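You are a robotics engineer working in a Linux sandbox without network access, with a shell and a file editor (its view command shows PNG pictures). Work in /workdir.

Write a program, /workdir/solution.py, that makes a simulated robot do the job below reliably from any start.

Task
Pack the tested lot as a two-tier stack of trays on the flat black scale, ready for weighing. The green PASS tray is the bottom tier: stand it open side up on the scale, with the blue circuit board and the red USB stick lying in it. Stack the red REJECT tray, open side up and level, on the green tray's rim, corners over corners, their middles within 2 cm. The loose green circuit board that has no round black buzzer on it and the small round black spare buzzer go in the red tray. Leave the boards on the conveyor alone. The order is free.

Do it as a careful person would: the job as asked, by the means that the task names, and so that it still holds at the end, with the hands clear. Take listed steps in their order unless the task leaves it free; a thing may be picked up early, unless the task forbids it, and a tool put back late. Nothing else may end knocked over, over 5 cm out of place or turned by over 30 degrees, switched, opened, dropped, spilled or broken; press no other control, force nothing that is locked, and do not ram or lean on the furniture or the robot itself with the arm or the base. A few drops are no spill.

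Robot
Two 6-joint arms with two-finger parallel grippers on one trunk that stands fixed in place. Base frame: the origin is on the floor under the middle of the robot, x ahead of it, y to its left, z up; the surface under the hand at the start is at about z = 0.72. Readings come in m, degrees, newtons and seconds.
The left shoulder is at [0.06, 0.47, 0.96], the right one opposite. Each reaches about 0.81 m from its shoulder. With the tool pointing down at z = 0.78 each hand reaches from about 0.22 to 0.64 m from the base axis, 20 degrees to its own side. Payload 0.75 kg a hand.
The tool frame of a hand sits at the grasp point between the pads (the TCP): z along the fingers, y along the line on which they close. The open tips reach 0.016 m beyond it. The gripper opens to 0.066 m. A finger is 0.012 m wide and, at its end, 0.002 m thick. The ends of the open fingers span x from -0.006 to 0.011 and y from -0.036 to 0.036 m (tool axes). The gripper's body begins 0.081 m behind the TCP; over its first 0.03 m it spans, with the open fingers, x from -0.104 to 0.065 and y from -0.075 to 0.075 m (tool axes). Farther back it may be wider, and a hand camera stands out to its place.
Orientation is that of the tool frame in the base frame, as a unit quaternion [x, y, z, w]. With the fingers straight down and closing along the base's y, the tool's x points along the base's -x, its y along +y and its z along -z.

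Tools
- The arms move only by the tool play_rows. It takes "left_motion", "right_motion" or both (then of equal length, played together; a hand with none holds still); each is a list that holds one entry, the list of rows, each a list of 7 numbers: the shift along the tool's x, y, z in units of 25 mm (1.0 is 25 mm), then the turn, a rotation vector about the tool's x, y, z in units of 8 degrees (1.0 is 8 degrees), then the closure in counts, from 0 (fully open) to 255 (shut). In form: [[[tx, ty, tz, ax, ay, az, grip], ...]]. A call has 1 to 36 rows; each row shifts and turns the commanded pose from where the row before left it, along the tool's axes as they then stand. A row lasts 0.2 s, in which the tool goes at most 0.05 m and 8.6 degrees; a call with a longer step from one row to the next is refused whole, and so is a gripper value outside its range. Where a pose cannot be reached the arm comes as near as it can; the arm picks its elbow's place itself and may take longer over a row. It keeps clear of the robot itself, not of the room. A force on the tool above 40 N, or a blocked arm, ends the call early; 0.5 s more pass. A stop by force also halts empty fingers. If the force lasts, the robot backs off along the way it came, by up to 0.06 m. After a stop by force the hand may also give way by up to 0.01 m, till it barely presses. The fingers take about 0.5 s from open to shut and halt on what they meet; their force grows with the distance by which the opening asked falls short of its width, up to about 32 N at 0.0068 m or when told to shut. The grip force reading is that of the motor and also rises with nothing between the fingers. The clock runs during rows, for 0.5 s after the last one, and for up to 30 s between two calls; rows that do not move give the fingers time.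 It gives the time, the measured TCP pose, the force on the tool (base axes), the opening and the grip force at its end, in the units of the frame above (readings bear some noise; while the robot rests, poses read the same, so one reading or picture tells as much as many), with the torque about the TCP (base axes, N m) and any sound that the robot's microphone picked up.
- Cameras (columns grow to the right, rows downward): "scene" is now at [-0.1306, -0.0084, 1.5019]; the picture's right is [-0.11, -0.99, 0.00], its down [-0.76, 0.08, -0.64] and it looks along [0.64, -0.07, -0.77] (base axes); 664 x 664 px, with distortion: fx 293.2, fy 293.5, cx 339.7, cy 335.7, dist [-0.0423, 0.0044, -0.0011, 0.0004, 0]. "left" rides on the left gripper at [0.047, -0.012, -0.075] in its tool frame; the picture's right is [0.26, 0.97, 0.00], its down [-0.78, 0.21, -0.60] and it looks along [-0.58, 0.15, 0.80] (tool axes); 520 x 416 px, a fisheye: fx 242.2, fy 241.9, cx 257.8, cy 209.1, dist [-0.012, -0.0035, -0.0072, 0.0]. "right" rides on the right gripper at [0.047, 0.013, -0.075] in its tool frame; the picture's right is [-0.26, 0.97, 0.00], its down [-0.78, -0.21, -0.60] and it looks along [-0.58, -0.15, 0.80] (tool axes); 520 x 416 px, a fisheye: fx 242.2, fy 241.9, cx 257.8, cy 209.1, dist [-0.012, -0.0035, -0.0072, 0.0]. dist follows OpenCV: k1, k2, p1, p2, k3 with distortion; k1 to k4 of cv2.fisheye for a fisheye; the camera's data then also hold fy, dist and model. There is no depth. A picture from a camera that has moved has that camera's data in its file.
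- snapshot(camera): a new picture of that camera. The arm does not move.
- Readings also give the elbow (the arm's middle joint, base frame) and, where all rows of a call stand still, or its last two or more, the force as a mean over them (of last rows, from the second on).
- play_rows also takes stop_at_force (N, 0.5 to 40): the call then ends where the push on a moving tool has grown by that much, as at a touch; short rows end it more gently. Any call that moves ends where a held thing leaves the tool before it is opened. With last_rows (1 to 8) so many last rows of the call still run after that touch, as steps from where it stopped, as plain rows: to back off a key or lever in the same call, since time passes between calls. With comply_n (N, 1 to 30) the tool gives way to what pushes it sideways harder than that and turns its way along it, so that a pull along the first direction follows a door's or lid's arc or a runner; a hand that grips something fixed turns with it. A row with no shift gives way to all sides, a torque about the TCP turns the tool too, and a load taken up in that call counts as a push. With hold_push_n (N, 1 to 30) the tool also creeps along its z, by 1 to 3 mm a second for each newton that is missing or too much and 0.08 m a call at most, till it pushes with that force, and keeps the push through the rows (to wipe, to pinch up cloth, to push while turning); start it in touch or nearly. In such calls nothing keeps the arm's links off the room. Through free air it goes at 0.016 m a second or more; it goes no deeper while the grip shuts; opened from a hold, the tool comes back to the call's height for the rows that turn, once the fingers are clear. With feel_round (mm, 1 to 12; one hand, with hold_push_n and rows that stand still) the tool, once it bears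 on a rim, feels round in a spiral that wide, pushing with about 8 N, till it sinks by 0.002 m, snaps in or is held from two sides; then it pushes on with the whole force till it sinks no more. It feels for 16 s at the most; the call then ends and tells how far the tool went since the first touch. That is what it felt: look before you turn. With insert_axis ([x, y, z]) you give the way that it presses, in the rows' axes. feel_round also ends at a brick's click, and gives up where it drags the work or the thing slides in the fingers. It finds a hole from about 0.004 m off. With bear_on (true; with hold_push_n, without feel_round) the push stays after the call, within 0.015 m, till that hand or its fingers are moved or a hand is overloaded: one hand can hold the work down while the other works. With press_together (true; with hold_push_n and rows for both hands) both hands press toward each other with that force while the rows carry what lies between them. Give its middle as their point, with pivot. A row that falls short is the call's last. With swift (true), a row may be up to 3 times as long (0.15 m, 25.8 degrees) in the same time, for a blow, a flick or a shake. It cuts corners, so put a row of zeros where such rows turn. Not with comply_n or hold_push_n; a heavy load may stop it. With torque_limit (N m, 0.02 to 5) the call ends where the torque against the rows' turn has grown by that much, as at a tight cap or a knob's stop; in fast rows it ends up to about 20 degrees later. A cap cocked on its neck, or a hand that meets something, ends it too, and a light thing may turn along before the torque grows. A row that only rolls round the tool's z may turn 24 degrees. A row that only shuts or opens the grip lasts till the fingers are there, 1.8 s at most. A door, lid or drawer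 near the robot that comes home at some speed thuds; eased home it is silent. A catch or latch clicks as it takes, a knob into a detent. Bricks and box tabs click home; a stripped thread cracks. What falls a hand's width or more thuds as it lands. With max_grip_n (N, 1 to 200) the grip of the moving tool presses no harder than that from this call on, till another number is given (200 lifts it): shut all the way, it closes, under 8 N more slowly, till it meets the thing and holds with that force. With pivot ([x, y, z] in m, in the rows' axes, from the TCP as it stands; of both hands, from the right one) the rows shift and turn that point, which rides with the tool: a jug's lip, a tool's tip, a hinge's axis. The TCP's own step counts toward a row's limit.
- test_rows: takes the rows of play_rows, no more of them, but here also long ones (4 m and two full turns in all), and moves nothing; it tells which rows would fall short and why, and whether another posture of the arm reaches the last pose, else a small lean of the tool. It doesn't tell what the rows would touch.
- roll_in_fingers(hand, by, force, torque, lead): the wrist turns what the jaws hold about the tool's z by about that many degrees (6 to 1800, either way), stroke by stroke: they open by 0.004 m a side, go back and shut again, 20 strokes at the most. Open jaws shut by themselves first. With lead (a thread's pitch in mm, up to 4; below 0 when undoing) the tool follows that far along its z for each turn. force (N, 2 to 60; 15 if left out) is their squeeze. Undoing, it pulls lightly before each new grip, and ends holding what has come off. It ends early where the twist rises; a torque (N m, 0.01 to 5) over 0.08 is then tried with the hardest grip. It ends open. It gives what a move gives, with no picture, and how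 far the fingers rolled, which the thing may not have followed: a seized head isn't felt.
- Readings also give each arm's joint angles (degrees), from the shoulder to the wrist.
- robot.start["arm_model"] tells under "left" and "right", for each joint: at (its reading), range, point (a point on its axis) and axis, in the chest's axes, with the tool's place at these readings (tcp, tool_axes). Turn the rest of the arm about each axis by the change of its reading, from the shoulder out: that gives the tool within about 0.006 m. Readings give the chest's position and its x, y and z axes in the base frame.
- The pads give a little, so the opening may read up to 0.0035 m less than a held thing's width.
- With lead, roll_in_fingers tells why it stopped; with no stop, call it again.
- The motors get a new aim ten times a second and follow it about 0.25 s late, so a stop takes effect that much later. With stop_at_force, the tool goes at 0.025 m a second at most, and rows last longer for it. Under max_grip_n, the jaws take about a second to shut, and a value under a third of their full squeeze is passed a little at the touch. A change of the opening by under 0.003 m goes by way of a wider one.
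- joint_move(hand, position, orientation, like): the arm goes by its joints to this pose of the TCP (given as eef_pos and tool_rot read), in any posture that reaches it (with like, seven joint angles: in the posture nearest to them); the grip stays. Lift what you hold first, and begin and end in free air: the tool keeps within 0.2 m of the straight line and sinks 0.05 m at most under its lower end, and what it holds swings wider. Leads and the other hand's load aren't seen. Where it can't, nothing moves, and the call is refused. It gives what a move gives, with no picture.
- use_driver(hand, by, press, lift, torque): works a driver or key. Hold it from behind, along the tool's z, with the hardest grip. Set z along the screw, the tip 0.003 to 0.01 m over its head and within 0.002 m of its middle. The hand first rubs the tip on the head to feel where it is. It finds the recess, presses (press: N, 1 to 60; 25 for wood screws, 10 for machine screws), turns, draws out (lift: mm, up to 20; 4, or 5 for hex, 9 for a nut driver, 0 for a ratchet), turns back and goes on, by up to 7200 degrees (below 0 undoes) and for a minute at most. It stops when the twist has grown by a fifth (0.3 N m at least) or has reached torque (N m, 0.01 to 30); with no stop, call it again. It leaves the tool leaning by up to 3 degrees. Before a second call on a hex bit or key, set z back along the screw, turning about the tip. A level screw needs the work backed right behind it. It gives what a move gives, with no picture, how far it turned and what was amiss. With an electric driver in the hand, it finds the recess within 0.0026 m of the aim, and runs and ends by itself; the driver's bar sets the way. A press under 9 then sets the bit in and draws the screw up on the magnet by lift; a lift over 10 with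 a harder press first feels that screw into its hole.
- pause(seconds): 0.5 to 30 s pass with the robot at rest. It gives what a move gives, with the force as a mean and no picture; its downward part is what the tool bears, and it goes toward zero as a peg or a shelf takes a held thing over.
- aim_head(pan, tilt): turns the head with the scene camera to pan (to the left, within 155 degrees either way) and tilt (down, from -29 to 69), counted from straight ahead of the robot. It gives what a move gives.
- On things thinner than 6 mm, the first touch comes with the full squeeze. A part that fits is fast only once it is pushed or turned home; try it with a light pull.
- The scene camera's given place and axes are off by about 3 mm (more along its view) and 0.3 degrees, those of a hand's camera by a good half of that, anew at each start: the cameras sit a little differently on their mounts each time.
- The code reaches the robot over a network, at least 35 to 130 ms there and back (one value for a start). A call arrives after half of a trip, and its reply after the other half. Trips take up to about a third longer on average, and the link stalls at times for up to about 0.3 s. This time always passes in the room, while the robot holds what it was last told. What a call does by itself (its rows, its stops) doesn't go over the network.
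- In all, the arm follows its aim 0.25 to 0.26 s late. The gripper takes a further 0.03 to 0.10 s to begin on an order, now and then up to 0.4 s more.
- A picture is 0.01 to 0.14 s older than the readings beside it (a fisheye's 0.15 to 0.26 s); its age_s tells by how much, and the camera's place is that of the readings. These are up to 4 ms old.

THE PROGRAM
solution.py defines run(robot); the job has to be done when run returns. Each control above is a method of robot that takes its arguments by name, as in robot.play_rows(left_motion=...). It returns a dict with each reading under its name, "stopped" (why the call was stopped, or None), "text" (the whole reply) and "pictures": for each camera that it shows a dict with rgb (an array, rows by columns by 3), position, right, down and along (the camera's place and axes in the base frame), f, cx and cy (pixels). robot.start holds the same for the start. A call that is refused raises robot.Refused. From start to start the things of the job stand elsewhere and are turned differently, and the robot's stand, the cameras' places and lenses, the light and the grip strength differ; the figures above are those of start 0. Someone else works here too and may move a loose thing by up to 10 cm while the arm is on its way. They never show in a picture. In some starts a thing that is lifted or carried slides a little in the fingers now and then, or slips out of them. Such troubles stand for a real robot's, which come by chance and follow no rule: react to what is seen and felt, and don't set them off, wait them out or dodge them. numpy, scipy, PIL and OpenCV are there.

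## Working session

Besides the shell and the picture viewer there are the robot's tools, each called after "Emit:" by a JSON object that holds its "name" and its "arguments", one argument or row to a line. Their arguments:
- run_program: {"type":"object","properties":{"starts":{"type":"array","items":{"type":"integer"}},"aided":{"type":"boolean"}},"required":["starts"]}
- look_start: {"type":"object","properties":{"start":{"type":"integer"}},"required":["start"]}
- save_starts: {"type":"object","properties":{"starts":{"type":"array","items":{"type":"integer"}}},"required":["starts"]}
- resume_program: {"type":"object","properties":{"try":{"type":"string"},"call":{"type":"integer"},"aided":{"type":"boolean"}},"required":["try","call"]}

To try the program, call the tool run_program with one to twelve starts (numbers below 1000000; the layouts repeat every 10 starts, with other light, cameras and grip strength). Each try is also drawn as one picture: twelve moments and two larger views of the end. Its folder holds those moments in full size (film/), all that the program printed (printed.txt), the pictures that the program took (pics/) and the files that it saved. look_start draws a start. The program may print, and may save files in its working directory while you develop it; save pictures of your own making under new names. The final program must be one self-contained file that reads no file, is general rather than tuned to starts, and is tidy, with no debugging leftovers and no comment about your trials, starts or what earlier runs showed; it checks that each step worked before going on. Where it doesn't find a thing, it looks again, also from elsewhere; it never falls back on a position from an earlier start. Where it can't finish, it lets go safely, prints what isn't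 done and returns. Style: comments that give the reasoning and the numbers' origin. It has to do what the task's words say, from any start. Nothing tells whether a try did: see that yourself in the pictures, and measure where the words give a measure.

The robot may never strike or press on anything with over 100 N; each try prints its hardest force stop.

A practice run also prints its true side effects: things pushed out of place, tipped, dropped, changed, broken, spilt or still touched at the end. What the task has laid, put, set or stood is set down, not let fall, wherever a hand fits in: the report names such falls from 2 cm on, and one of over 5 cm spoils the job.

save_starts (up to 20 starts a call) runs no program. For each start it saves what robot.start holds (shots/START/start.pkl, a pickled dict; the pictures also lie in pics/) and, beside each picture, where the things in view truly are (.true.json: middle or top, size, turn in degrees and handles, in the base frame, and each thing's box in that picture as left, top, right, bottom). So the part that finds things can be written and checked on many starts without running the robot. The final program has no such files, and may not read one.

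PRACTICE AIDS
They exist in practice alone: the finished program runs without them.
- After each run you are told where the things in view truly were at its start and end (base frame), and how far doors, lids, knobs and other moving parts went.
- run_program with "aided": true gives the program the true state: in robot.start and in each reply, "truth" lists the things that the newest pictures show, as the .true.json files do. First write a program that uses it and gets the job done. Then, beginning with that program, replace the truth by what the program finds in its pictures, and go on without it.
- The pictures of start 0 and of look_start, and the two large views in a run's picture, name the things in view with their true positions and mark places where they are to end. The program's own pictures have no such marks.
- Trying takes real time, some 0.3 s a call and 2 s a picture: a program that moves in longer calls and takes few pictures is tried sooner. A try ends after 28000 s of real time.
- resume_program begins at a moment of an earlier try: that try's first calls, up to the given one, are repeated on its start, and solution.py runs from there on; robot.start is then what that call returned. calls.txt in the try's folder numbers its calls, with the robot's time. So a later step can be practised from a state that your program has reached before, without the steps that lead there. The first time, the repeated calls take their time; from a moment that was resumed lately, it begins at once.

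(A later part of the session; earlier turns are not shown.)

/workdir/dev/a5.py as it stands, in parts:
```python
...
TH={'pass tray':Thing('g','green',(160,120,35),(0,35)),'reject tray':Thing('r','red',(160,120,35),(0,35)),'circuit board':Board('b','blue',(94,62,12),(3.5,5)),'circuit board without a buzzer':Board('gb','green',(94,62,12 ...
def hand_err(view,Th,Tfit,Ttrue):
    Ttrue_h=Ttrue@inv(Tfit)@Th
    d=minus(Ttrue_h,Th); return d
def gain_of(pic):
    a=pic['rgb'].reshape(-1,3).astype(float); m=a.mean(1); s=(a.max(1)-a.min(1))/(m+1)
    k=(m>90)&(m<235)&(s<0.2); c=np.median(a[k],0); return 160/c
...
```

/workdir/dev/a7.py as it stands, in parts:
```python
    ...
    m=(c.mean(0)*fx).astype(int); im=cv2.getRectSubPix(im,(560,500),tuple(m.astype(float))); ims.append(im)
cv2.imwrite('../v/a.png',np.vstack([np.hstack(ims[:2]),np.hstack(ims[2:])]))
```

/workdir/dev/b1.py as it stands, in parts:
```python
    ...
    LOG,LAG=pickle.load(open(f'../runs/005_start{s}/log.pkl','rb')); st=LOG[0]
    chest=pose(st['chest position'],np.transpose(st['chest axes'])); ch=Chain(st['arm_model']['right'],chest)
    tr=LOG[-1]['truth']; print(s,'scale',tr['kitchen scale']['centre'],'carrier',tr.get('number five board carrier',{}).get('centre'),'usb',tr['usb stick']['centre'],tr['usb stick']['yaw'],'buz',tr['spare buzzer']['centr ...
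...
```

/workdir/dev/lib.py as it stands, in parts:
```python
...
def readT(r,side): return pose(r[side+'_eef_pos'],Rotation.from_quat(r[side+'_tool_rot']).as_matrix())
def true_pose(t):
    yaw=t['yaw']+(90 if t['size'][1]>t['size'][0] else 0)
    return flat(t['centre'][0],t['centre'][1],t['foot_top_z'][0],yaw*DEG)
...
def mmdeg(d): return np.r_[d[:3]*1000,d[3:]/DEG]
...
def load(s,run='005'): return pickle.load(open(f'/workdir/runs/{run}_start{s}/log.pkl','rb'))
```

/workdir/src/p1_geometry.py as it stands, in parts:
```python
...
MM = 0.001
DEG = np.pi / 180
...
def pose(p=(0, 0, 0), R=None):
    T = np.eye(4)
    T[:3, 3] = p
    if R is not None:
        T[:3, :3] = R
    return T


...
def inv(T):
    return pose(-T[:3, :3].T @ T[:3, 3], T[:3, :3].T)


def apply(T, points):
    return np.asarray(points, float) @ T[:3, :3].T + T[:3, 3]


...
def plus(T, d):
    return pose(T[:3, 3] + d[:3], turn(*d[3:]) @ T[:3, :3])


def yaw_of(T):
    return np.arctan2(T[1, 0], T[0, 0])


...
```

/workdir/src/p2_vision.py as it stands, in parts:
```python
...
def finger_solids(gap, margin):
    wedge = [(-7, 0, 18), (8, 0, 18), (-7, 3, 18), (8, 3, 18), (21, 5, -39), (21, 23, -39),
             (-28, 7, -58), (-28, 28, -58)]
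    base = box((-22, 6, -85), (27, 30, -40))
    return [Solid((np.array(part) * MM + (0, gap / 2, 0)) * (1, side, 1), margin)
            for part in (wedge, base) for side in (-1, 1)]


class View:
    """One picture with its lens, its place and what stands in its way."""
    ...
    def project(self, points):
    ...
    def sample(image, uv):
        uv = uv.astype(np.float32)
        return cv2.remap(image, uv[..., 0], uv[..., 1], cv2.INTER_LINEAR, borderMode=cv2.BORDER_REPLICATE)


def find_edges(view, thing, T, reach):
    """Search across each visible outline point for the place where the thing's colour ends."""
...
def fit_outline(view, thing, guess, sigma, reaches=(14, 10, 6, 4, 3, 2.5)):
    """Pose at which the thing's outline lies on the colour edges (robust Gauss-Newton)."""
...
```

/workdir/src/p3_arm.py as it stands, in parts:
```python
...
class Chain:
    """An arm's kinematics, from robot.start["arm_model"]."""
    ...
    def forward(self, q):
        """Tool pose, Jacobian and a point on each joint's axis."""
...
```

View /workdir/v/a.png

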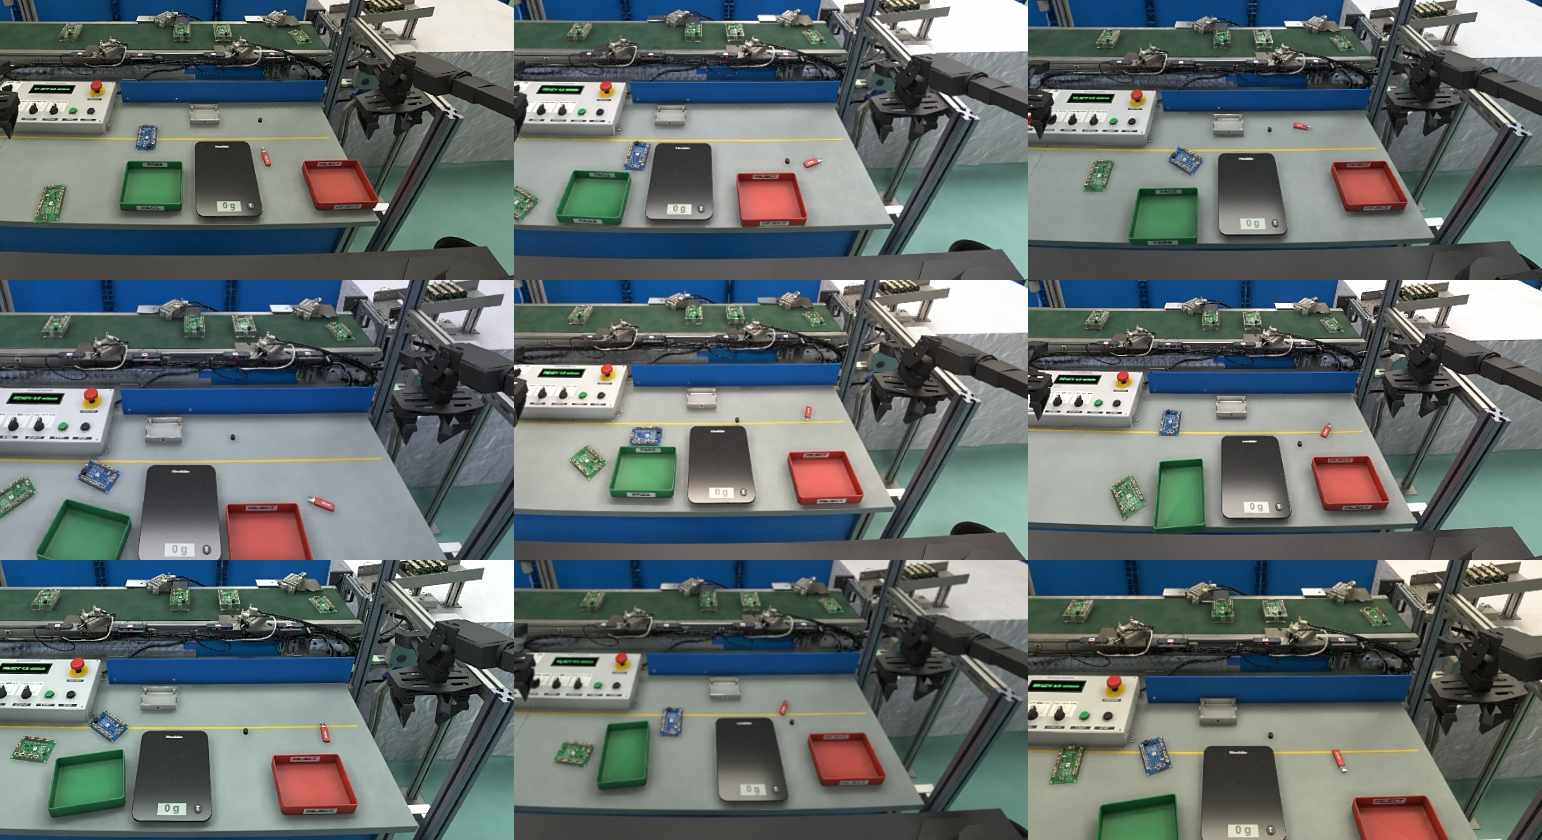

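```bash
cd /workdir
python3 - <<'EOF'
import cv2,glob,numpy as np
fs=sorted(glob.glob('/workdir/runs/005_start22/pics/*right.png'))
a=cv2.imread(fs[3])[60:240,140:400]; 
fl=sorted(glob.glob('/workdir/runs/005_start22/pics/*left.png'))
b=cv2.imread(fl[3])[40:220,140:400]
c=cv2.imread(fs[1])[0:180,130:390]; d=cv2.imread(fl[1])[0:180,130:390]
cv2.imwrite('/workdir/v/a.png',cv2.resize(np.vstack([np.hstack([a,b]),np.hstack([c,d])]),None,fx=3,fy=3,interpolation=cv2.INTER_CUBIC))
EOF
```

```text
(no output)
```

View /workdir/v/a.png

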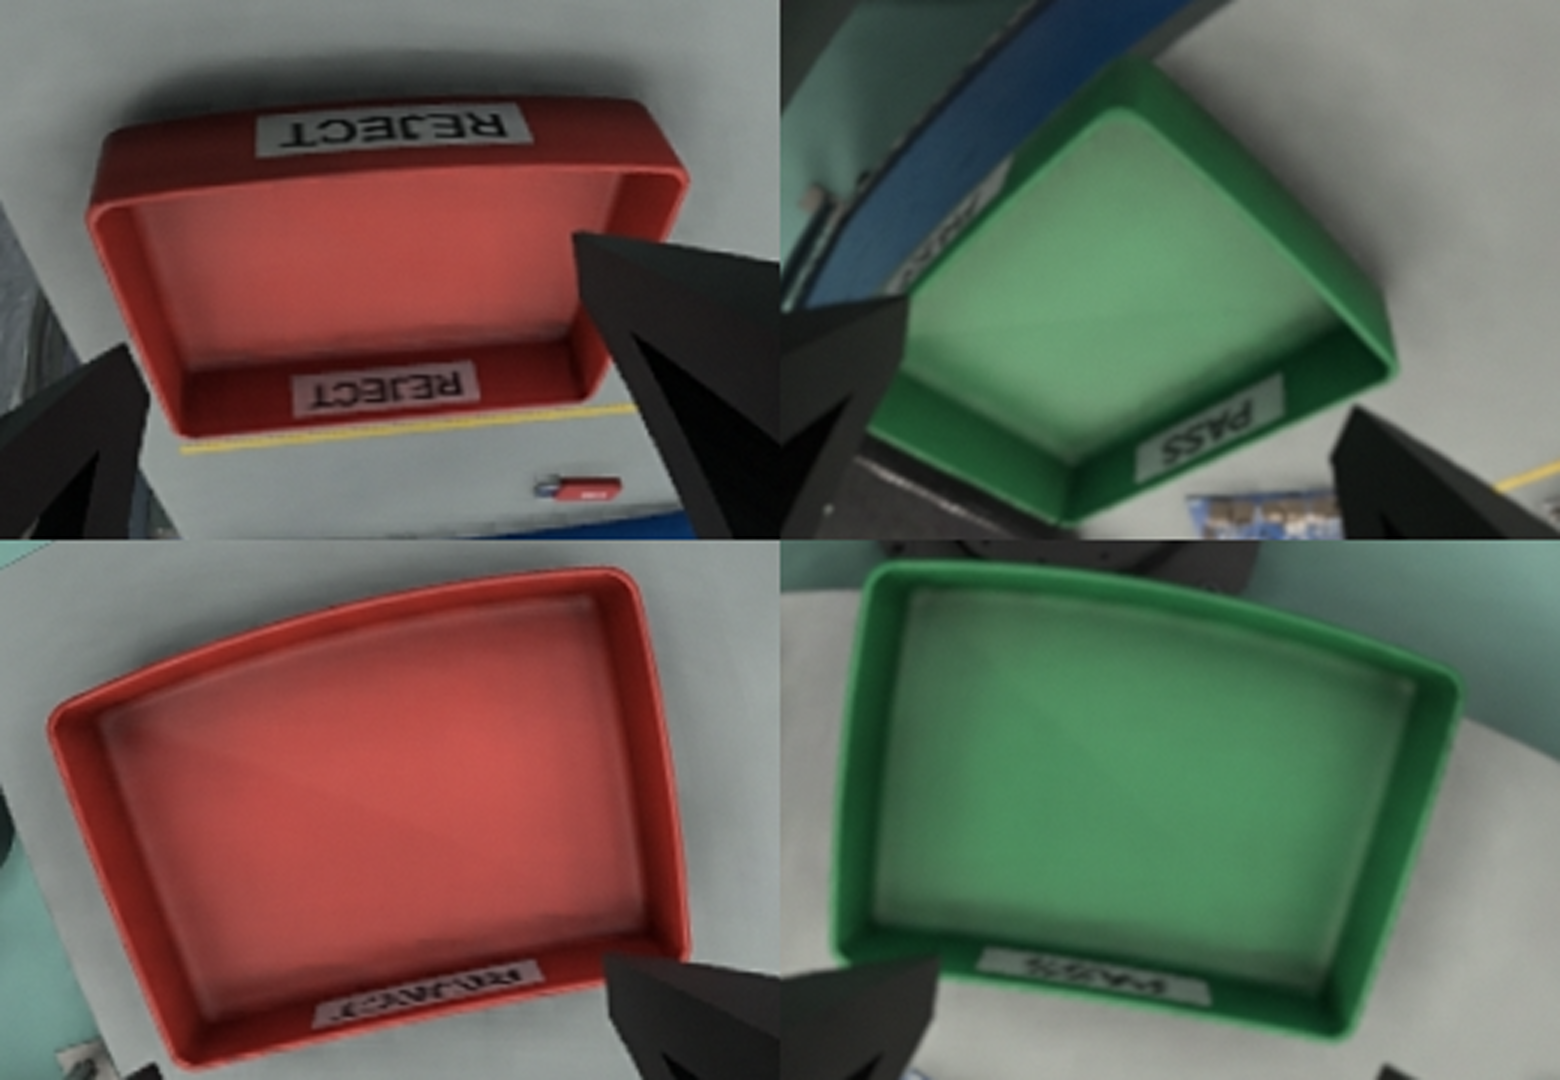

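```bash
cd /workdir/dev && cat > b3.py <<'EOF'
from a5 import *
from scipy.optimize import least_squares
import sys
def views(names,starts=range(20,30)):
    for s in starts:
        LOG,_=load(s); st=LOG[0]
        gains={c:gain_of(st['pictures'][c]) for c in st['pictures']}
        for k,l in enumerate(LOG[1:]):
            if l['tag'] not in names: continue
            v=View(l['pic'],gains[l['cam']]); Th=None
            if l['cam']!='scene':
                M=inv(readT(st,l['cam']))@View(st['pictures'][l['cam']]).place
                Th=v.place@inv(M); v.blockers=[(Th,x) for x in finger_solids(0.066,2*MM)]
            yield s,k+1,l,v,Th
if __name__=='__main__':
  for gamma in (1.0,2.2):
    D=[]
    for s,k,l,v,Th in views(['pass tray','reject tray']):
        if gamma!=1: v.rgb=(160*(v.rgb/160)**gamma).astype(np.float32)
        t=TH[l['tag']]; T0=true_pose(l['truth'][l['tag']])
        f=fit_outline(v,t,T0,np.array([.02,.02,.015,4*DEG,4*DEG,10*DEG]),(25,18,14,10,6,4,3,2.5))
        if f.share<0.6: print('poor',s,k,l['tag'],f.share); continue
        pts,across,found,w=find_edges(v,t,f.pose,2.5); g=w>0.5
        D.append((s,k,l['tag'],v,Th,f.pose,T0,pts[g],across[g],found[g]))
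    def model(pts,p):
        P=pts.copy(); top=P[:,2]>0.02
        ex=np.abs(np.abs(P[:,0])-0.08)<1e-6; ey=np.abs(np.abs(P[:,1])-0.06)<1e-6
        P[ex&~top,0]-=np.sign(P[ex&~top,0])*p[0]*MM; P[ey&~top,1]-=np.sign(P[ey&~top,1])*p[0]*MM
        P[ey,1]-=np.sign(P[ey,1])*p[1]*MM
        P[~top,2]+=p[2]*MM
        return P
    def solve(d,p):
        s,k,n,v,Th,T,T0,pts,across,found=d; P=model(pts,p)
        res=lambda T: ((v.project(apply(T,P))-found)*across).sum(1)+p[3]
        for _ in range(4):
            r=res(T); J=np.column_stack([(res(plus(T,e))-r)/1e-5 for e in np.eye(6)*1e-5]); w=1/(1+(r/0.5)**2)
            T=plus(T,-np.linalg.solve(J.T@(J*w[:,None]),J.T@(w*r)))
        return T,res(T)
    for n in ['pass tray','reject tray']:
        E=[d for d in D if d[2]==n]
        def allres(p):
            r=np.concatenate([solve(d,p)[1] for d in E]); return np.sign(r)*np.sqrt(np.log1p((r/0.5)**2))
        o=least_squares(allres,[0.1,0.1,0.1,0.1],diff_step=None,x_scale=1,max_nfev=12,jac='3-point')
        print('gamma',gamma,n,len(E),'inset,narrow,zbot,bias',o.x.round(2).tolist(),'cost',o.cost/len(o.fun),'cost0',(allres([0,0,0,0])**2).mean()/2)
        if gamma==1:
          for d in E:
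            if d[0] in(20,21,22):
              T,r=solve(d,o.x); print(d[0],d[1],mmdeg(hand_err(d[3],d[4],T,d[6])),'raw',mmdeg(hand_err(d[3],d[4],d[5],d[6])),'%.2f'%np.median(np.abs(r)))
EOF
time python3 b3.py
```

```text
poor 20 15 reject tray 0.2894736842105263
poor 23 6 pass tray 0.3977272727272727
poor 23 17 reject tray 0.5
poor 28 6 pass tray 0.5131578947368421
gamma 1.0 pass tray 48 inset,narrow,zbot,bias [1.45, -0.11, 0.04, -0.29] cost 0.07213760491208059 cost0 0.07624471200961166
20 3 [-1.7 -3.2  0.5 -2.2 -0.3  3. ] raw [-1.6 -3.5  1.  -2.1 -0.2  3. ] 0.05
20 4 [-2.2 -2.3  0.4 -2.3 -0.2  3. ] raw [-2.1 -3.2  1.3 -2.  -0.2  3. ] 0.07
20 5 [-21.6 -11.6   8.8   1.   -4.6   4.2] raw [-23.1  -9.3  11.7   0.9  -4.    4.1] 0.28
20 6 [-7.6 -1.5  2.4 -3.3  0.7  2.4] raw [-10.5  -1.    2.2  -3.5   0.1   2.2] 0.10
20 7 [-0.5 -0.1  4.7 -0.5 -0.5  3.9] raw [-0.1  2.9  4.6 -1.  -0.3  3.8] 0.07
21 3 [ 1.6  3.1  2.1  1.9  1.5 -3.5] raw [ 1.6  3.2  2.7  1.8  1.5 -3.5] 0.05
21 4 [ 1.8  2.5  0.7  1.9  1.6 -3.3] raw [ 1.2  3.3  1.6  1.7  1.4 -3.3] 0.07
21 5 [62.5  1.9 18.1  1.  22.3 -5.2] raw [23.3  3.7 -9.5  1.7  2.5 -5.1] 0.09
21 6 [-23.3  17.8   0.3   0.7  -6.   -7.2] raw [-25.3  17.7   0.8   0.7  -6.2  -7.3] 0.13
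21 7 [-2.1 -3.5  5.3  0.2  0.2 -4.4] raw [-1.7 -0.7  5.5 -0.2  0.4 -4.4] 0.15
22 3 [ 3.1  5.6  2.2  2.4  0.  -2.8] raw [ 3.2  5.9  2.8  2.3  0.1 -2.8] 0.06
22 4 [ 6.5  5.7  1.1  2.2  0.3 -2.5] raw [ 6.4  6.6  2.   1.9  0.2 -2.5] 0.08
22 5 [ 3.5  5.7  1.5  2.  -0.8 -2.7] raw [ 1.2  8.1  3.2  2.  -0.9 -2.6] 0.19
22 6 [ 7.3  5.7  6.3  2.8 -1.5 -2.1] raw [ 8.4  5.8  7.1  2.7 -1.2 -2. ] 0.13
22 7 [ 2.   2.9  3.1  0.6  1.2 -3.7] raw [ 1.5  5.6  3.1  0.2  0.9 -3.6] 0.12
gamma 1.0 reject tray 48 inset,narrow,zbot,bias [0.96, 0.13, 2.44, 0.5] cost 0.07868306381433843 cost0 0.08770309165428475
20 13 [ 2.3  1.3  4.6 -3.1 -1.4  4.1] raw [ 2.6  0.9  3.5 -3.  -1.3  4.2] 0.05
20 14 [ 2.5  0.4  4.4 -3.  -1.   3.7] raw [ 2.9  0.4  2.6 -3.  -0.9  3.7] 0.07
20 16 [-3.6  3.   2.4 -3.2 -1.   3.6] raw [-5.5  2.9 -0.5 -3.1 -1.8  3.7] 0.13
20 17 [ 7.7  8.   8.4 -3.1 -1.7  4.4] raw [ 7.3 10.   8.5 -3.1 -1.6  4.4] 0.10
21 13 [ 3.4  2.5 -0.5 -2.3 -1.7  2.7] raw [ 3.7  2.2 -1.6 -2.2 -1.6  2.7] 0.06
21 14 [ 4.2  2.6 -0.5 -1.8 -1.3  2.4] raw [ 4.8  2.8 -2.2 -1.8 -1.1  2.4] 0.15
21 15 [23.5 -1.2  2.7  1.6  3.9  4.2] raw [19.2 -2.5  0.7  1.8  2.3  4.1] 0.17
21 16 [-2.4  0.6  0.2 -1.6 -0.5  3.5] raw [-2.2 -1.4 -1.  -1.2 -0.5  3.5] 0.05
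21 17 [ 3.7  5.5  2.4 -1.6 -1.9  3.3] raw [ 0.8  5.   0.9 -1.4 -2.6  3.4] 0.11
22 13 [-1.  -1.8  3.1 -0.8  0.2  1. ] raw [-0.8 -2.   2.  -0.7  0.2  1. ] 0.07
22 14 [ 0.5 -2.9  2.7 -0.4  0.8  0.8] raw [ 0.5 -2.5  1.  -0.5  0.8  0.8] 0.06
22 15 [-1.4 -1.2  0.8 -0.6  0.1  1.2] raw [-4.3 -1.6 -0.7 -0.5 -0.7  1.4] 0.14
22 16 [-22.7   3.7  -0.7  -0.8  -4.8   0.5] raw [-24.6   2.3   0.2  -0.7  -4.8   0.7] 0.12
22 17 [-20.4  -6.1   6.1   0.6  -5.3   2.1] raw [-22.4  -4.1   5.6   0.2  -5.5   2. ] 0.19
poor 20 15 reject tray 0.38961038961038963
poor 23 6 pass tray 0.367816091954023
poor 23 17 reject tray 0.4473684210526316
poor 28 5 pass tray 0.5617977528089888
poor 28 6 pass tray 0.4935064935064935
gamma 2.2 pass tray 47 inset,narrow,zbot,bias [-9.46, 0.34, 22.12, 1.39] cost 0.070049160147981 cost0 0.08601231069865505
gamma 2.2 reject tray 48 inset,narrow,zbot,bias [0.1, 0.11, 0.1, 0.09] cost 0.07748847252297995 cost0 0.08639692970454395
real	1m35.299s
user	1m31.176s
sys	0m4.235s
```

```bash
cd /workdir/dev && cat > b4.py <<'EOF'
from lib import *
import matplotlib; matplotlib.use('Agg'); import matplotlib.pyplot as plt
fig,ax=plt.subplots(3,3,figsize=(15,11)); ax=ax.ravel(); R=[]
for s in range(20,30):
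    LOG,LAG=load(s); st=LOG[0]; chest=pose(st['chest position'],np.transpose(st['chest axes']))
    ch={k:Chain(st['arm_model'][k],chest) for k in('left','right')}
    for side,qg,qn,qb,rising,lag,Fz in LAG:
        if side=='right' and s in(20,22,24,25) or qn is None: continue
        T,J,P=ch[side].forward(qn); d=(qn-(qg-lag))/DEG
        R.append((s,side=='left',rising,Fz,np.hypot(*(P[4]-P[1])[:2]),np.hypot(*(P[4]-P[2])[:2]),*d,*(qg-qb)/DEG))
R=np.array(R)
for j in range(6): ax[j].scatter(np.clip(R[:,12+j],-15,15),R[:,6+j],c=R[:,0]*2+R[:,1],cmap='tab20',s=9); ax[j].set_title(f'joint {j} lag vs move'); ax[j].grid()
ax[6].scatter(R[:,4],R[:,7],c=R[:,0]*2+R[:,1],cmap='tab20',s=9); ax[6].set_title('shoulder lag vs reach')
ax[7].scatter(R[:,0]*2+R[:,1],R[:,7],c=R[:,2],s=9); ax[7].set_title('shoulder lag vs arm')
ax[8].scatter(R[:,0]*2+R[:,1],R[:,8],c=np.sign(R[:,14]),s=9); ax[8].set_title('elbow lag vs arm')
plt.tight_layout(); plt.savefig('../v/a.png',dpi=85)
print(LOG[0]['arm_model']['left']['range'])
EOF
python3 b4.py
```

```text
Traceback (most recent call last):
  File "/workdir/dev/b4.py", line 2, in <module>
    import matplotlib; matplotlib.use('Agg'); import matplotlib.pyplot as plt
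    ^^^^^^^^^^^^^^^^^
ModuleNotFoundError: No module named 'matplotlib'
```

View /workdir/v/a.png

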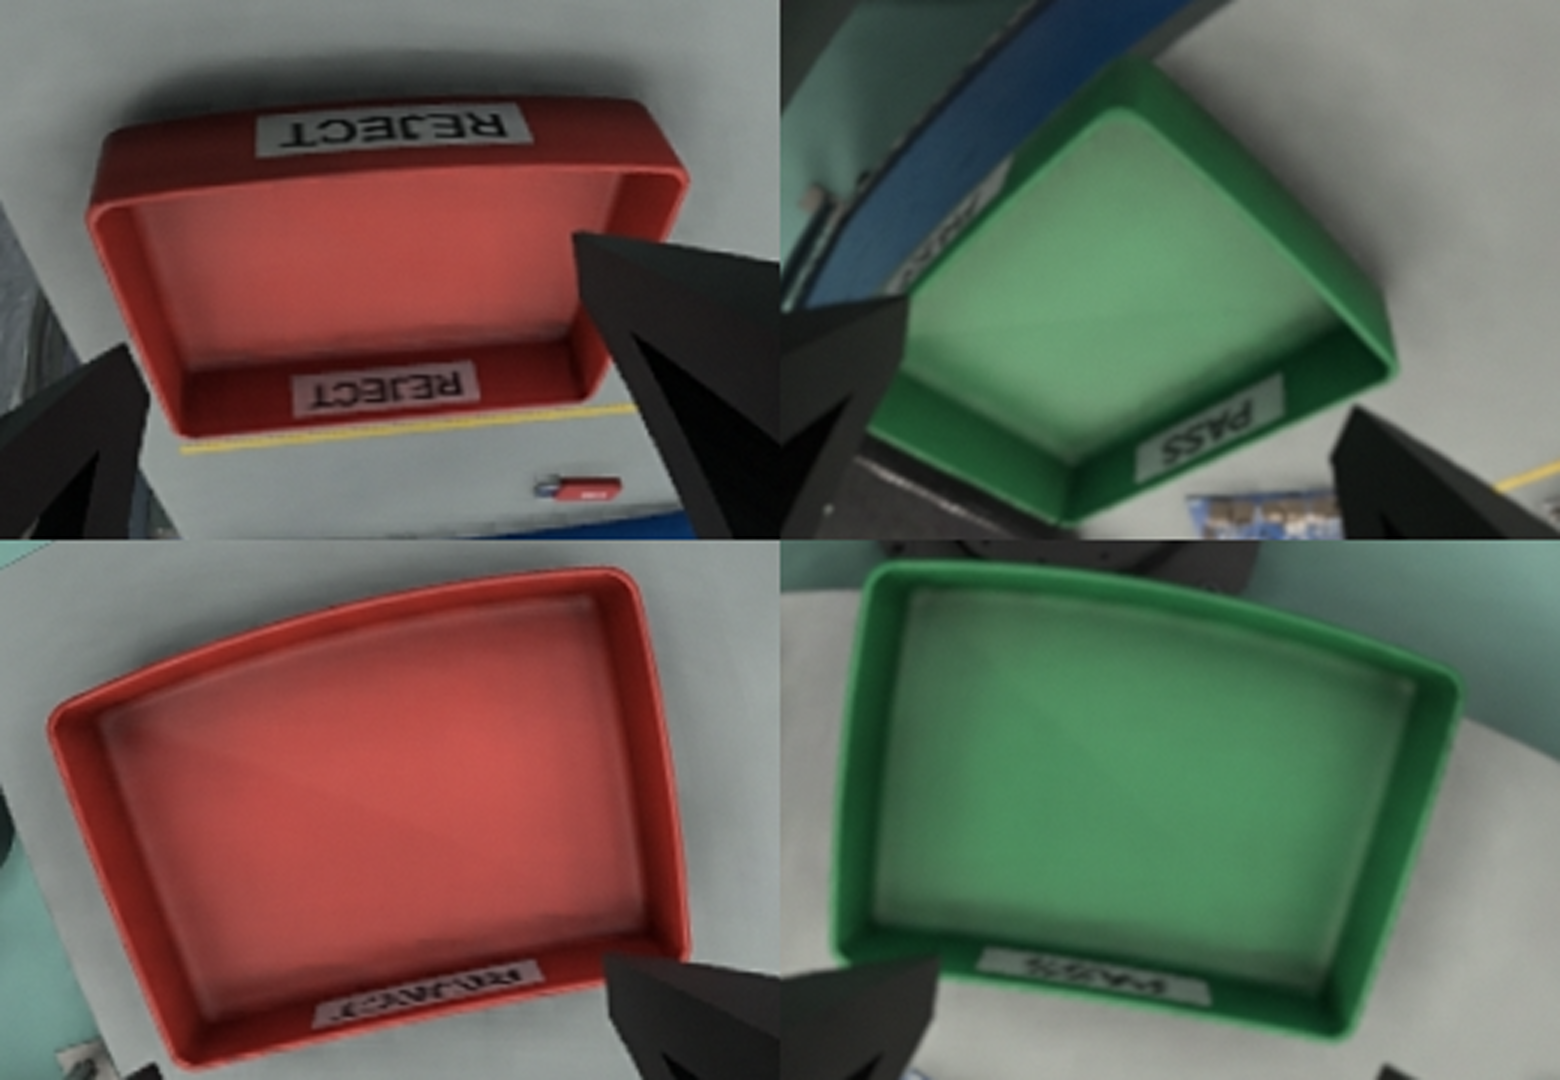

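```bash
cd /workdir/dev && cat > b4.py <<'EOF'
from lib import *
np.set_printoptions(precision=2)
R=[]
for s in range(20,30):
    LOG,LAG=load(s); st=LOG[0]; chest=pose(st['chest position'],np.transpose(st['chest axes']))
    ch={k:Chain(st['arm_model'][k],chest) for k in('left','right')}
    for side,qg,qn,qb,rising,lag,Fz in LAG:
        if side=='right' and s in(20,22,24,25) or qn is None: continue
        T,J,P=ch[side].forward(qn); d=(qn-(qg-lag))/DEG
        R.append((s,side=='left',rising,Fz,np.hypot(*(P[4]-P[1])[:2]),np.hypot(*(P[4]-P[2])[:2]),*d,*(qg-qb)/DEG))
R=np.array(R)
for j in range(6):
    for sg in(-1,1):
        k=sg*R[:,12+j]>3; print('joint',j,'dir',sg,k.sum(),np.percentile(R[k,6+j],[5,25,50,75,95]))
for r in(0,1):
    k=R[:,2]==r; A=np.c_[np.ones(k.sum()),R[k,4]]; c=np.linalg.lstsq(A,R[k,7],rcond=None)[0]; print('rising',r,k.sum(),c,(A@c-R[k,7]).std())
    for s in range(20,30):
        print('  ',s,[ (np.median((R[:,7]-c[0]-c[1]*R[:,4])[m]).round(2).item(),np.std((R[:,7]-c[0]-c[1]*R[:,4])[m]).round(2).item()) for l in(0,1) for m in[k&(R[:,0]==s)&(R[:,1]==l)] if m.sum()],end='')
    print()
print(LOG[0]['arm_model']['left']['range'])
EOF
python3 b4.py
```

```text
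joint 0 dir -1 65 [-0.23  0.12  0.24  0.39  1.93]
joint 0 dir 1 76 [-0.46 -0.25 -0.15 -0.07  0.14]
joint 1 dir -1 80 [-0.54 -0.07  1.46  1.9   2.56]
joint 1 dir 1 80 [-0.72 -0.13  0.08  0.23  0.52]
joint 2 dir -1 68 [-0.37  0.32  0.64  0.84  1.2 ]
joint 2 dir 1 79 [-0.53 -0.27 -0.08  0.2   1.01]
joint 3 dir -1 37 [-0.28 -0.    0.12  0.43  0.8 ]
joint 3 dir 1 31 [-1.13 -0.53 -0.37 -0.12  0.21]
joint 4 dir -1 92 [-0.25  0.06  0.25  0.47  0.82]
joint 4 dir 1 73 [-0.51 -0.28 -0.04  0.25  0.63]
joint 5 dir -1 75 [-0.36  0.04  0.32  0.53  1.93]
joint 5 dir 1 91 [-0.77 -0.34 -0.13  0.12  0.57]
rising 0 137 [-1.85  4.71] 1.0166962007095572
   20 [(0.03, 0.35)]   21 [(-0.01, 0.3), (0.13, 0.28)]   22 [(0.24, 0.37)]   23 [(0.31, 0.3), (0.2, 0.26)]   24 [(-0.01, 0.23)]   25 [(0.14, 0.18)]   26 [(0.13, 0.34), (0.31, 0.38)]   27 [(0.43, 0.49), (0.11, 0.34)]   28 [(-2.46, 3.75), (-0.06, 0.29)]   29 [(0.12, 0.39), (0.37, 0.35)]
rising 1 50 [-0.07  5.77] 0.16257007685221686
   20 [(-0.1, 0.11)]   21 [(-0.19, 0.07), (0.07, 0.08)]   22 [(0.15, 0.01)]   23 [(0.22, 0.11), (0.04, 0.1)]   24 [(0.04, 0.08)]   25 [(-0.16, 0.1)]   26 [(0.1, 0.09), (0.04, 0.07)]   27 [(-0.18, 0.16), (-0.04, 0.17)]   28 [(-0.06, 0.1), (-0.14, 0.04)]   29 [(0.27, 0.11), (0.14, 0.04)]
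[[-175.0, 175.0], [-104.0, 70.0], [0.0, 0.0], [2.0, 178.0], [-175.0, 175.0], [-105.0, 126.0], [-175.0, 175.0]]
```

```bash
cd /workdir/dev && cat > b4.py <<'EOF'
from lib import *
np.set_printoptions(precision=2)
R=[]
for s in range(20,30):
    LOG,LAG=load(s); st=LOG[0]; chest=pose(st['chest position'],np.transpose(st['chest axes']))
    ch={k:Chain(st['arm_model'][k],chest) for k in('left','right')}
    for side,qg,qn,qb,rising,lag,Fz in LAG:
        if side=='right' and s in(20,22,24,25) or qn is None: continue
        T,J,P=ch[side].forward(qn); d=(qn-(qg-lag))/DEG
        if np.abs(d).max()>3.6 or np.abs(np.delete(d,1)).max()>1.6: print(s,side,d,'wrist',P[4],'tcp',T[:3,3],'q',(qn/DEG).round(),Fz); continue
        R.append((s,side=='left',rising,Fz,np.hypot(*(P[4]-P[1])[:2]),np.hypot(*(P[4]-P[2])[:2]),*d,*(qg-qb)/DEG))
R=np.array(R)
for r in(0,1):
    k=R[:,2]==r; A=np.c_[np.ones(k.sum()),R[k,4]]; c=np.linalg.lstsq(A,R[k,7],rcond=None)[0]; print('rising',r,k.sum(),c,(A@c-R[k,7]).std())
    for lo in(.1,.2,.3,.4,.5): m=k&(R[:,4]>lo)&(R[:,4]<lo+.1); print('  ',lo,m.sum(),np.percentile(R[m,7],[10,50,90]) if m.sum() else '', np.percentile(R[m,3],[10,50,90]) if m.sum() else '')
EOF
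python3 b4.py; cat ../runs/005_start28/printed.txt
```

```text
21 right [ 1.76  1.39  0.82  1.65 -0.3   1.12] wrist [ 0.34 -0.44  1.17] tcp [ 0.35 -0.44  0.97] q [  6. -11. 119.   2.  71.   5.] -9.2
21 right [ 0.24 -0.1   0.02 -1.36  0.22  1.81] wrist [ 0.22 -0.31  1.02] tcp [ 0.28 -0.25  0.84] q [ 46.  -2. 145.  -1.  12.   2.] 6.3
21 right [ 1.94  1.46  1.05  1.4  -0.79 -0.35] wrist [ 0.34 -0.44  1.17] tcp [ 0.35 -0.44  0.97] q [  6. -11. 120.   1.  71.   4.] -14.6
26 right [ 1.91  1.73 -0.35  1.34 -0.24 -0.12] wrist [ 0.35 -0.44  1.17] tcp [ 0.35 -0.44  0.98] q [  6. -11. 118.   1.  71.   4.] 3.1
26 left [ 0.34 -0.07 -0.22 -1.33  0.4   1.67] wrist [0.23 0.34 1.02] tcp [0.3  0.29 0.84] q [ 37.  -4. 147.  -1.  12.   2.] 7.9
26 right [ 1.97  1.78  0.66  1.42 -0.5  -0.44] wrist [ 0.35 -0.44  1.17] tcp [ 0.35 -0.44  0.97] q [  6. -11. 119.   1.  71.   3.] -16.0
27 left [ 0.36 -0.5   0.07 -2.09  0.28  2.67] wrist [0.22 0.33 1.02] tcp [0.29 0.28 0.84] q [ 41.  -5. 148.  -2.  11.   3.] 7.8
28 right [ 4.78 -5.96 -5.2  -7.97 12.27 17.06] wrist [ 0.14 -0.43  1.05] tcp [ 0.21 -0.4   0.87] q [ 29. -44. 167.  -8.  32.  17.] 1.7
28 right [-0.61 -8.39 -1.25 -3.99  6.   11.52] wrist [ 0.23 -0.54  1.05] tcp [ 0.27 -0.46  0.87] q [ -22.  -18.  152.   34.   49. -110.] 7.8
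28 right [-4.6  -4.43 -5.34  6.11  8.25 -6.53] wrist [ 0.15 -0.29  1.06] tcp [ 0.22 -0.33  0.87] q [ 64. -14. 148. -32.  51. 115.] 7.1
28 right [-4.04 -1.25 -3.36  0.52  5.06  1.98] wrist [ 0.48 -0.32  1.09] tcp [ 0.48 -0.32  0.89] q [20. 23. 91.  1. 66. 20.] -1.4
28 right [-4.12 -2.19 -3.26  0.59  5.65  1.79] wrist [ 0.48 -0.32  1.03] tcp [ 0.48 -0.32  0.83] q [20. 29. 94.  1. 58. 19.] 5.7
28 right [ -4.93   6.3  -16.9    0.33  11.14   1.19] wrist [ 0.57 -0.17  1.09] tcp [ 0.57 -0.17  0.89] q [30. 63. 19.  0. 98. 45.] -0.7
29 right [ 2.01  1.88 -0.66  1.25  0.27  0.14] wrist [ 0.35 -0.44  1.18] tcp [ 0.35 -0.44  0.98] q [  6. -10. 118.   1.  72.   4.] 5.5
29 right [ 0.55 -0.22 -0.35 -1.69  0.62  1.91] wrist [ 0.2  -0.39  1.02] tcp [ 0.27 -0.34  0.84] q [ 31. -14. 158.  -2.  11.   2.] 7.8
29 right [ 2.07 -0.01  1.01  1.34 -0.5   0.49] wrist [ 0.35 -0.44  1.17] tcp [ 0.35 -0.44  0.97] q [  6. -10. 120.   1.  71.   4.] -10.0
rising 0 126 [-0.81  2.17] 0.18776239809171832
   0.1 5 [-0.59 -0.4  -0.29] [7.7  8.2  9.14]
   0.2 37 [-0.53 -0.22  0.  ] [-5.9   5.3   7.86]
   0.3 31 [-0.21 -0.02  0.22] [1.2 4.5 6.6]
   0.4 30 [-0.07  0.2   0.38] [-0.5   1.55  5.6 ]
   0.5 23 [0.06 0.28 0.57] [-1.38  0.4   5.26]
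rising 1 45 [-0.11  5.86] 0.1591485676133342
   0.1 0  
   0.2 18 [1.31 1.61 1.77] [-8.2  1.4  3.3]
   0.3 12 [1.72 1.99 2.24] [-9.5  -6.35 -3.02]
   0.4 15 [2.11 2.45 2.64] [-9.54 -4.5  -2.46]
   0.5 0  
skip spare buzzer; skip kitchen scale; 
```

```bash
cd /workdir/dev && cat > b5.py <<'EOF'
from b3 import *
D={}
for s,k,l,v,Th in views(['pass tray','reject tray','circuit board','circuit board without a buzzer']):
    t=TH[l['tag']]; T0=true_pose(l['truth'][l['tag']])
    f=fit_outline(v,t,T0,np.array([.02,.02,.015,4*DEG,4*DEG,10*DEG]),(25,18,14,10,6,4,3,2.5))
    if f.pose is None: continue
    eye=apply(inv(f.pose),v.place[:3,3]); top='tray' in l['tag'] and (np.abs(eye[:2])<t.size[:2]/2+0.01).all()
    e=hand_err(v,Th,f.pose,T0)
    if 'board' in l['tag'] and s<25 : print(s,k,l['tag'][-8:],'%.2f'%f.share,f.count,mmdeg(e),mmdeg(f.spread),'lean %.0f'%(np.arccos(-Th[2,2])/DEG))
    if top and f.share>.8: D.setdefault((s,l['cam']),[]).append((e,Th,l['arms'][l['cam']][1]))
    if top and s<25: print(s,k,l['tag'][-8:],'%.2f'%f.share,f.count,mmdeg(e),'yaw %.0f'%(yaw_of(Th)/DEG),'hand frame',Th[:3,:3].T@e[3:]/DEG)
EOF
python3 b5.py
```

```text
20 3 ass tray 1.00 99 [-1.6 -3.5  1.  -2.1 -0.2  3. ] yaw 180 hand frame [ 2.1 -0.2 -3. ]
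20 4 ass tray 1.00 108 [-2.1 -3.2  1.3 -2.  -0.2  3. ] yaw -111 hand frame [ 0.9  1.8 -3. ]
20 8 it board 0.93 99 [-2.9 -1.2  0.2 -2.2 -1.5  2.8] [0.2 0.2 0.9 2.1 1.3 0.3] lean 1
20 9 it board 0.29 30 [12.3 -2.4  7.8  0.3  0.   2.9] [1.4 0.9 4.1 3.2 3.4 1. ] lean 20
20 10 a buzzer 0.51 54 [-0.1  3.2  2.   0.2 -1.1  3.7] [0.3 0.6 2.6 2.8 3.2 0.7] lean 1
20 11 a buzzer 0.52 55 [-0.8  7.   5.8 -0.5 -1.6  3.7] [0.2 0.6 2.1 2.2 2.7 0.6] lean 0
20 13 ect tray 1.00 101 [ 2.6  0.9  3.5 -3.  -1.3  4.2] yaw 180 hand frame [ 3.  -1.3 -4.1]
20 14 ect tray 1.00 101 [ 2.9  0.4  2.6 -3.  -0.9  3.7] yaw -112 hand frame [ 2.   2.4 -3.7]
21 3 ass tray 1.00 98 [ 1.6  3.2  2.7  1.8  1.5 -3.5] yaw 179 hand frame [-1.8  1.6  3.5]
21 4 ass tray 1.00 103 [ 1.2  3.3  1.6  1.7  1.4 -3.3] yaw 111 hand frame [0.7 2.1 3.3]
21 8 it board 0.49 52 [-1.9 -5.  -3.5  0.7  0.4 -3.2] [0.4 0.4 3.2 3.7 3.8 0.6] lean 1
21 9 it board 0.51 54 [ 2.  -6.6 -0.5  2.1  0.7 -2.7] [1.3 0.6 3.9 2.1 3.5 0.6] lean 20
21 10 a buzzer 0.81 86 [-3.9  0.1  1.7  1.2  0.3 -3.4] [0.2 0.2 1.1 1.9 2.3 0.4] lean 1
21 11 a buzzer 0.76 81 [-1.4  1.1  6.2  0.4  1.1 -3.5] [0.2 0.2 0.7 1.3 1.6 0.3] lean 0
21 13 ect tray 1.00 97 [ 3.7  2.2 -1.6 -2.2 -1.6  2.7] yaw 180 hand frame [ 2.2 -1.6 -2.7]
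21 14 ect tray 1.00 99 [ 4.8  2.8 -2.2 -1.8 -1.1  2.4] yaw -112 hand frame [ 1.7  1.3 -2.4]
22 3 ass tray 1.00 100 [ 3.2  5.9  2.8  2.3  0.1 -2.8] yaw -179 hand frame [-2.3  0.   2.8]
22 4 ass tray 1.00 100 [ 6.4  6.6  2.   1.9  0.2 -2.5] yaw 113 hand frame [-0.6  1.9  2.5]
22 8 it board 0.52 55 [-2.4 14.2  3.3 -0.2  0.8 -2.2] [0.4 0.5 3.5 3.5 2.4 0.5] lean 1
22 9 it board 0.86 91 [ 4.5  4.6  5.6  1.4  0.5 -2.6] [0.1 0.2 0.5 1.2 1.3 0.3] lean 0
22 10 a buzzer 0.51 54 [-1.6 -3.2  3.6  0.6  0.3 -2.5] [0.4 0.3 3.3 2.6 3.8 0.5] lean 0
22 11 a buzzer 0.51 54 [-0.8 -4.8  8.3  0.7  0.5 -2.7] [0.4 0.3 3.1 2.1 3.6 0.5] lean 0
22 13 ect tray 1.00 100 [-0.8 -2.   2.  -0.7  0.2  1. ] yaw -180 hand frame [ 0.7  0.2 -1. ]
22 14 ect tray 1.00 103 [ 0.5 -2.5  1.  -0.5  0.8  0.8] yaw -111 hand frame [-0.5  0.7 -0.8]
23 3 ass tray 1.00 98 [ 7.6  2.3 -1.4  3.7 -1.1 -4.8] yaw 166 hand frame [-3.9 -0.2  4.8]
23 4 ass tray 1.00 82 [ 7.4  6.8 -1.6  3.8 -0.8 -4.4] yaw -126 hand frame [-1.5 -3.5  4.4]
23 8 it board 0.55 58 [-4.8 11.  -3.1 -0.1  0.7 -4.3] [0.3 0.4 2.6 3.  2.  0.4] lean 0
23 9 it board 0.90 95 [-4.5 -2.1 -1.   2.4 -0.5 -5.4] [0.1 0.2 0.4 0.8 1.3 0.2] lean 20
23 10 a buzzer 0.53 56 [-5.4  3.1 19.3 -0.3 -0.7 -4.2] [0.3 0.5 3.5 3.6 3.8 0.5] lean 1
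23 11 a buzzer 0.68 72 [ 1.9 -6.6 29.8  2.   2.3 -5.1] [0.2 0.2 1.2 3.2 2.9 0.3] lean 0
23 13 ect tray 1.00 98 [-0.9  7.5  0.7 -0.4 -2.5 -0.5] yaw 180 hand frame [ 0.4 -2.5  0.5]
23 14 ect tray 1.00 98 [ 0.7  5.7  0.4 -0.1 -1.8 -0.7] yaw -112 hand frame [ 1.7 -0.5  0.7]
24 3 ass tray 1.00 98 [ 0.7  2.  -1.1  1.1  0.  -3.4] yaw -180 hand frame [-1.1  0.   3.4]
24 4 ass tray 1.00 99 [ 0.3  0.5 -1.5  1.1  0.  -3.3] yaw -112 hand frame [-0.4 -1.   3.3]
24 8 it board 0.85 90 [-3.4  6.1 -2.1 -1.1  2.1 -3.5] [0.2 0.2 0.9 1.1 2.  0.3] lean 0
24 9 it board 0.86 91 [-7.1  3.1  0.8 -0.2  1.1 -3.4] [0.1 0.2 0.5 0.8 1.3 0.3] lean 0
24 10 a buzzer 0.95 101 [-3.9 -2.2 -1.5  2.2 -1.3 -3.5] [0.2 0.2 0.9 1.6 1.7 0.3] lean 0
24 11 a buzzer 0.85 90 [-1.  -0.2  2.3  1.3 -0.2 -3.6] [0.1 0.1 0.6 1.1 1.2 0.2] lean 0
24 13 ect tray 1.00 95 [-2.4  3.   2.8  4.8  0.4 -5.4] yaw -180 hand frame [-4.8  0.4  5.3]
24 14 ect tray 1.00 108 [-2.2  3.5  2.8  4.9  0.6 -4.6] yaw 112 hand frame [-1.3  4.8  4.6]
```

```bash
cd /workdir/dev && cat > b6.py <<'EOF'
from b3 import *
ims=[]
for s,k,l,v,Th in views(['circuit board','circuit board without a buzzer'],range(20,30)):
    if k not in (8,10) : continue
    T0=true_pose(l['truth'][l['tag']])
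    g=np.stack(np.meshgrid(np.arange(-65,65,.5),np.arange(50,-50,-.5),[5.]),-1)[:,:,0]*MM
    ims.append(v.sample(v.rgb,v.project(apply(T0,g))))
ims=ims[0::2]+ims[1::2]
cv2.imwrite('../v/a.png',np.vstack([np.hstack(ims[i:i+5]) for i in range(0,20,5)])[...,::-1].clip(0,255))
EOF
python3 b6.py
```

```text
[ WARN:0@2.769] global loadsave.cpp:1063 imwrite_ Unsupported depth image for selected encoder is fallbacked to CV_8U.
```

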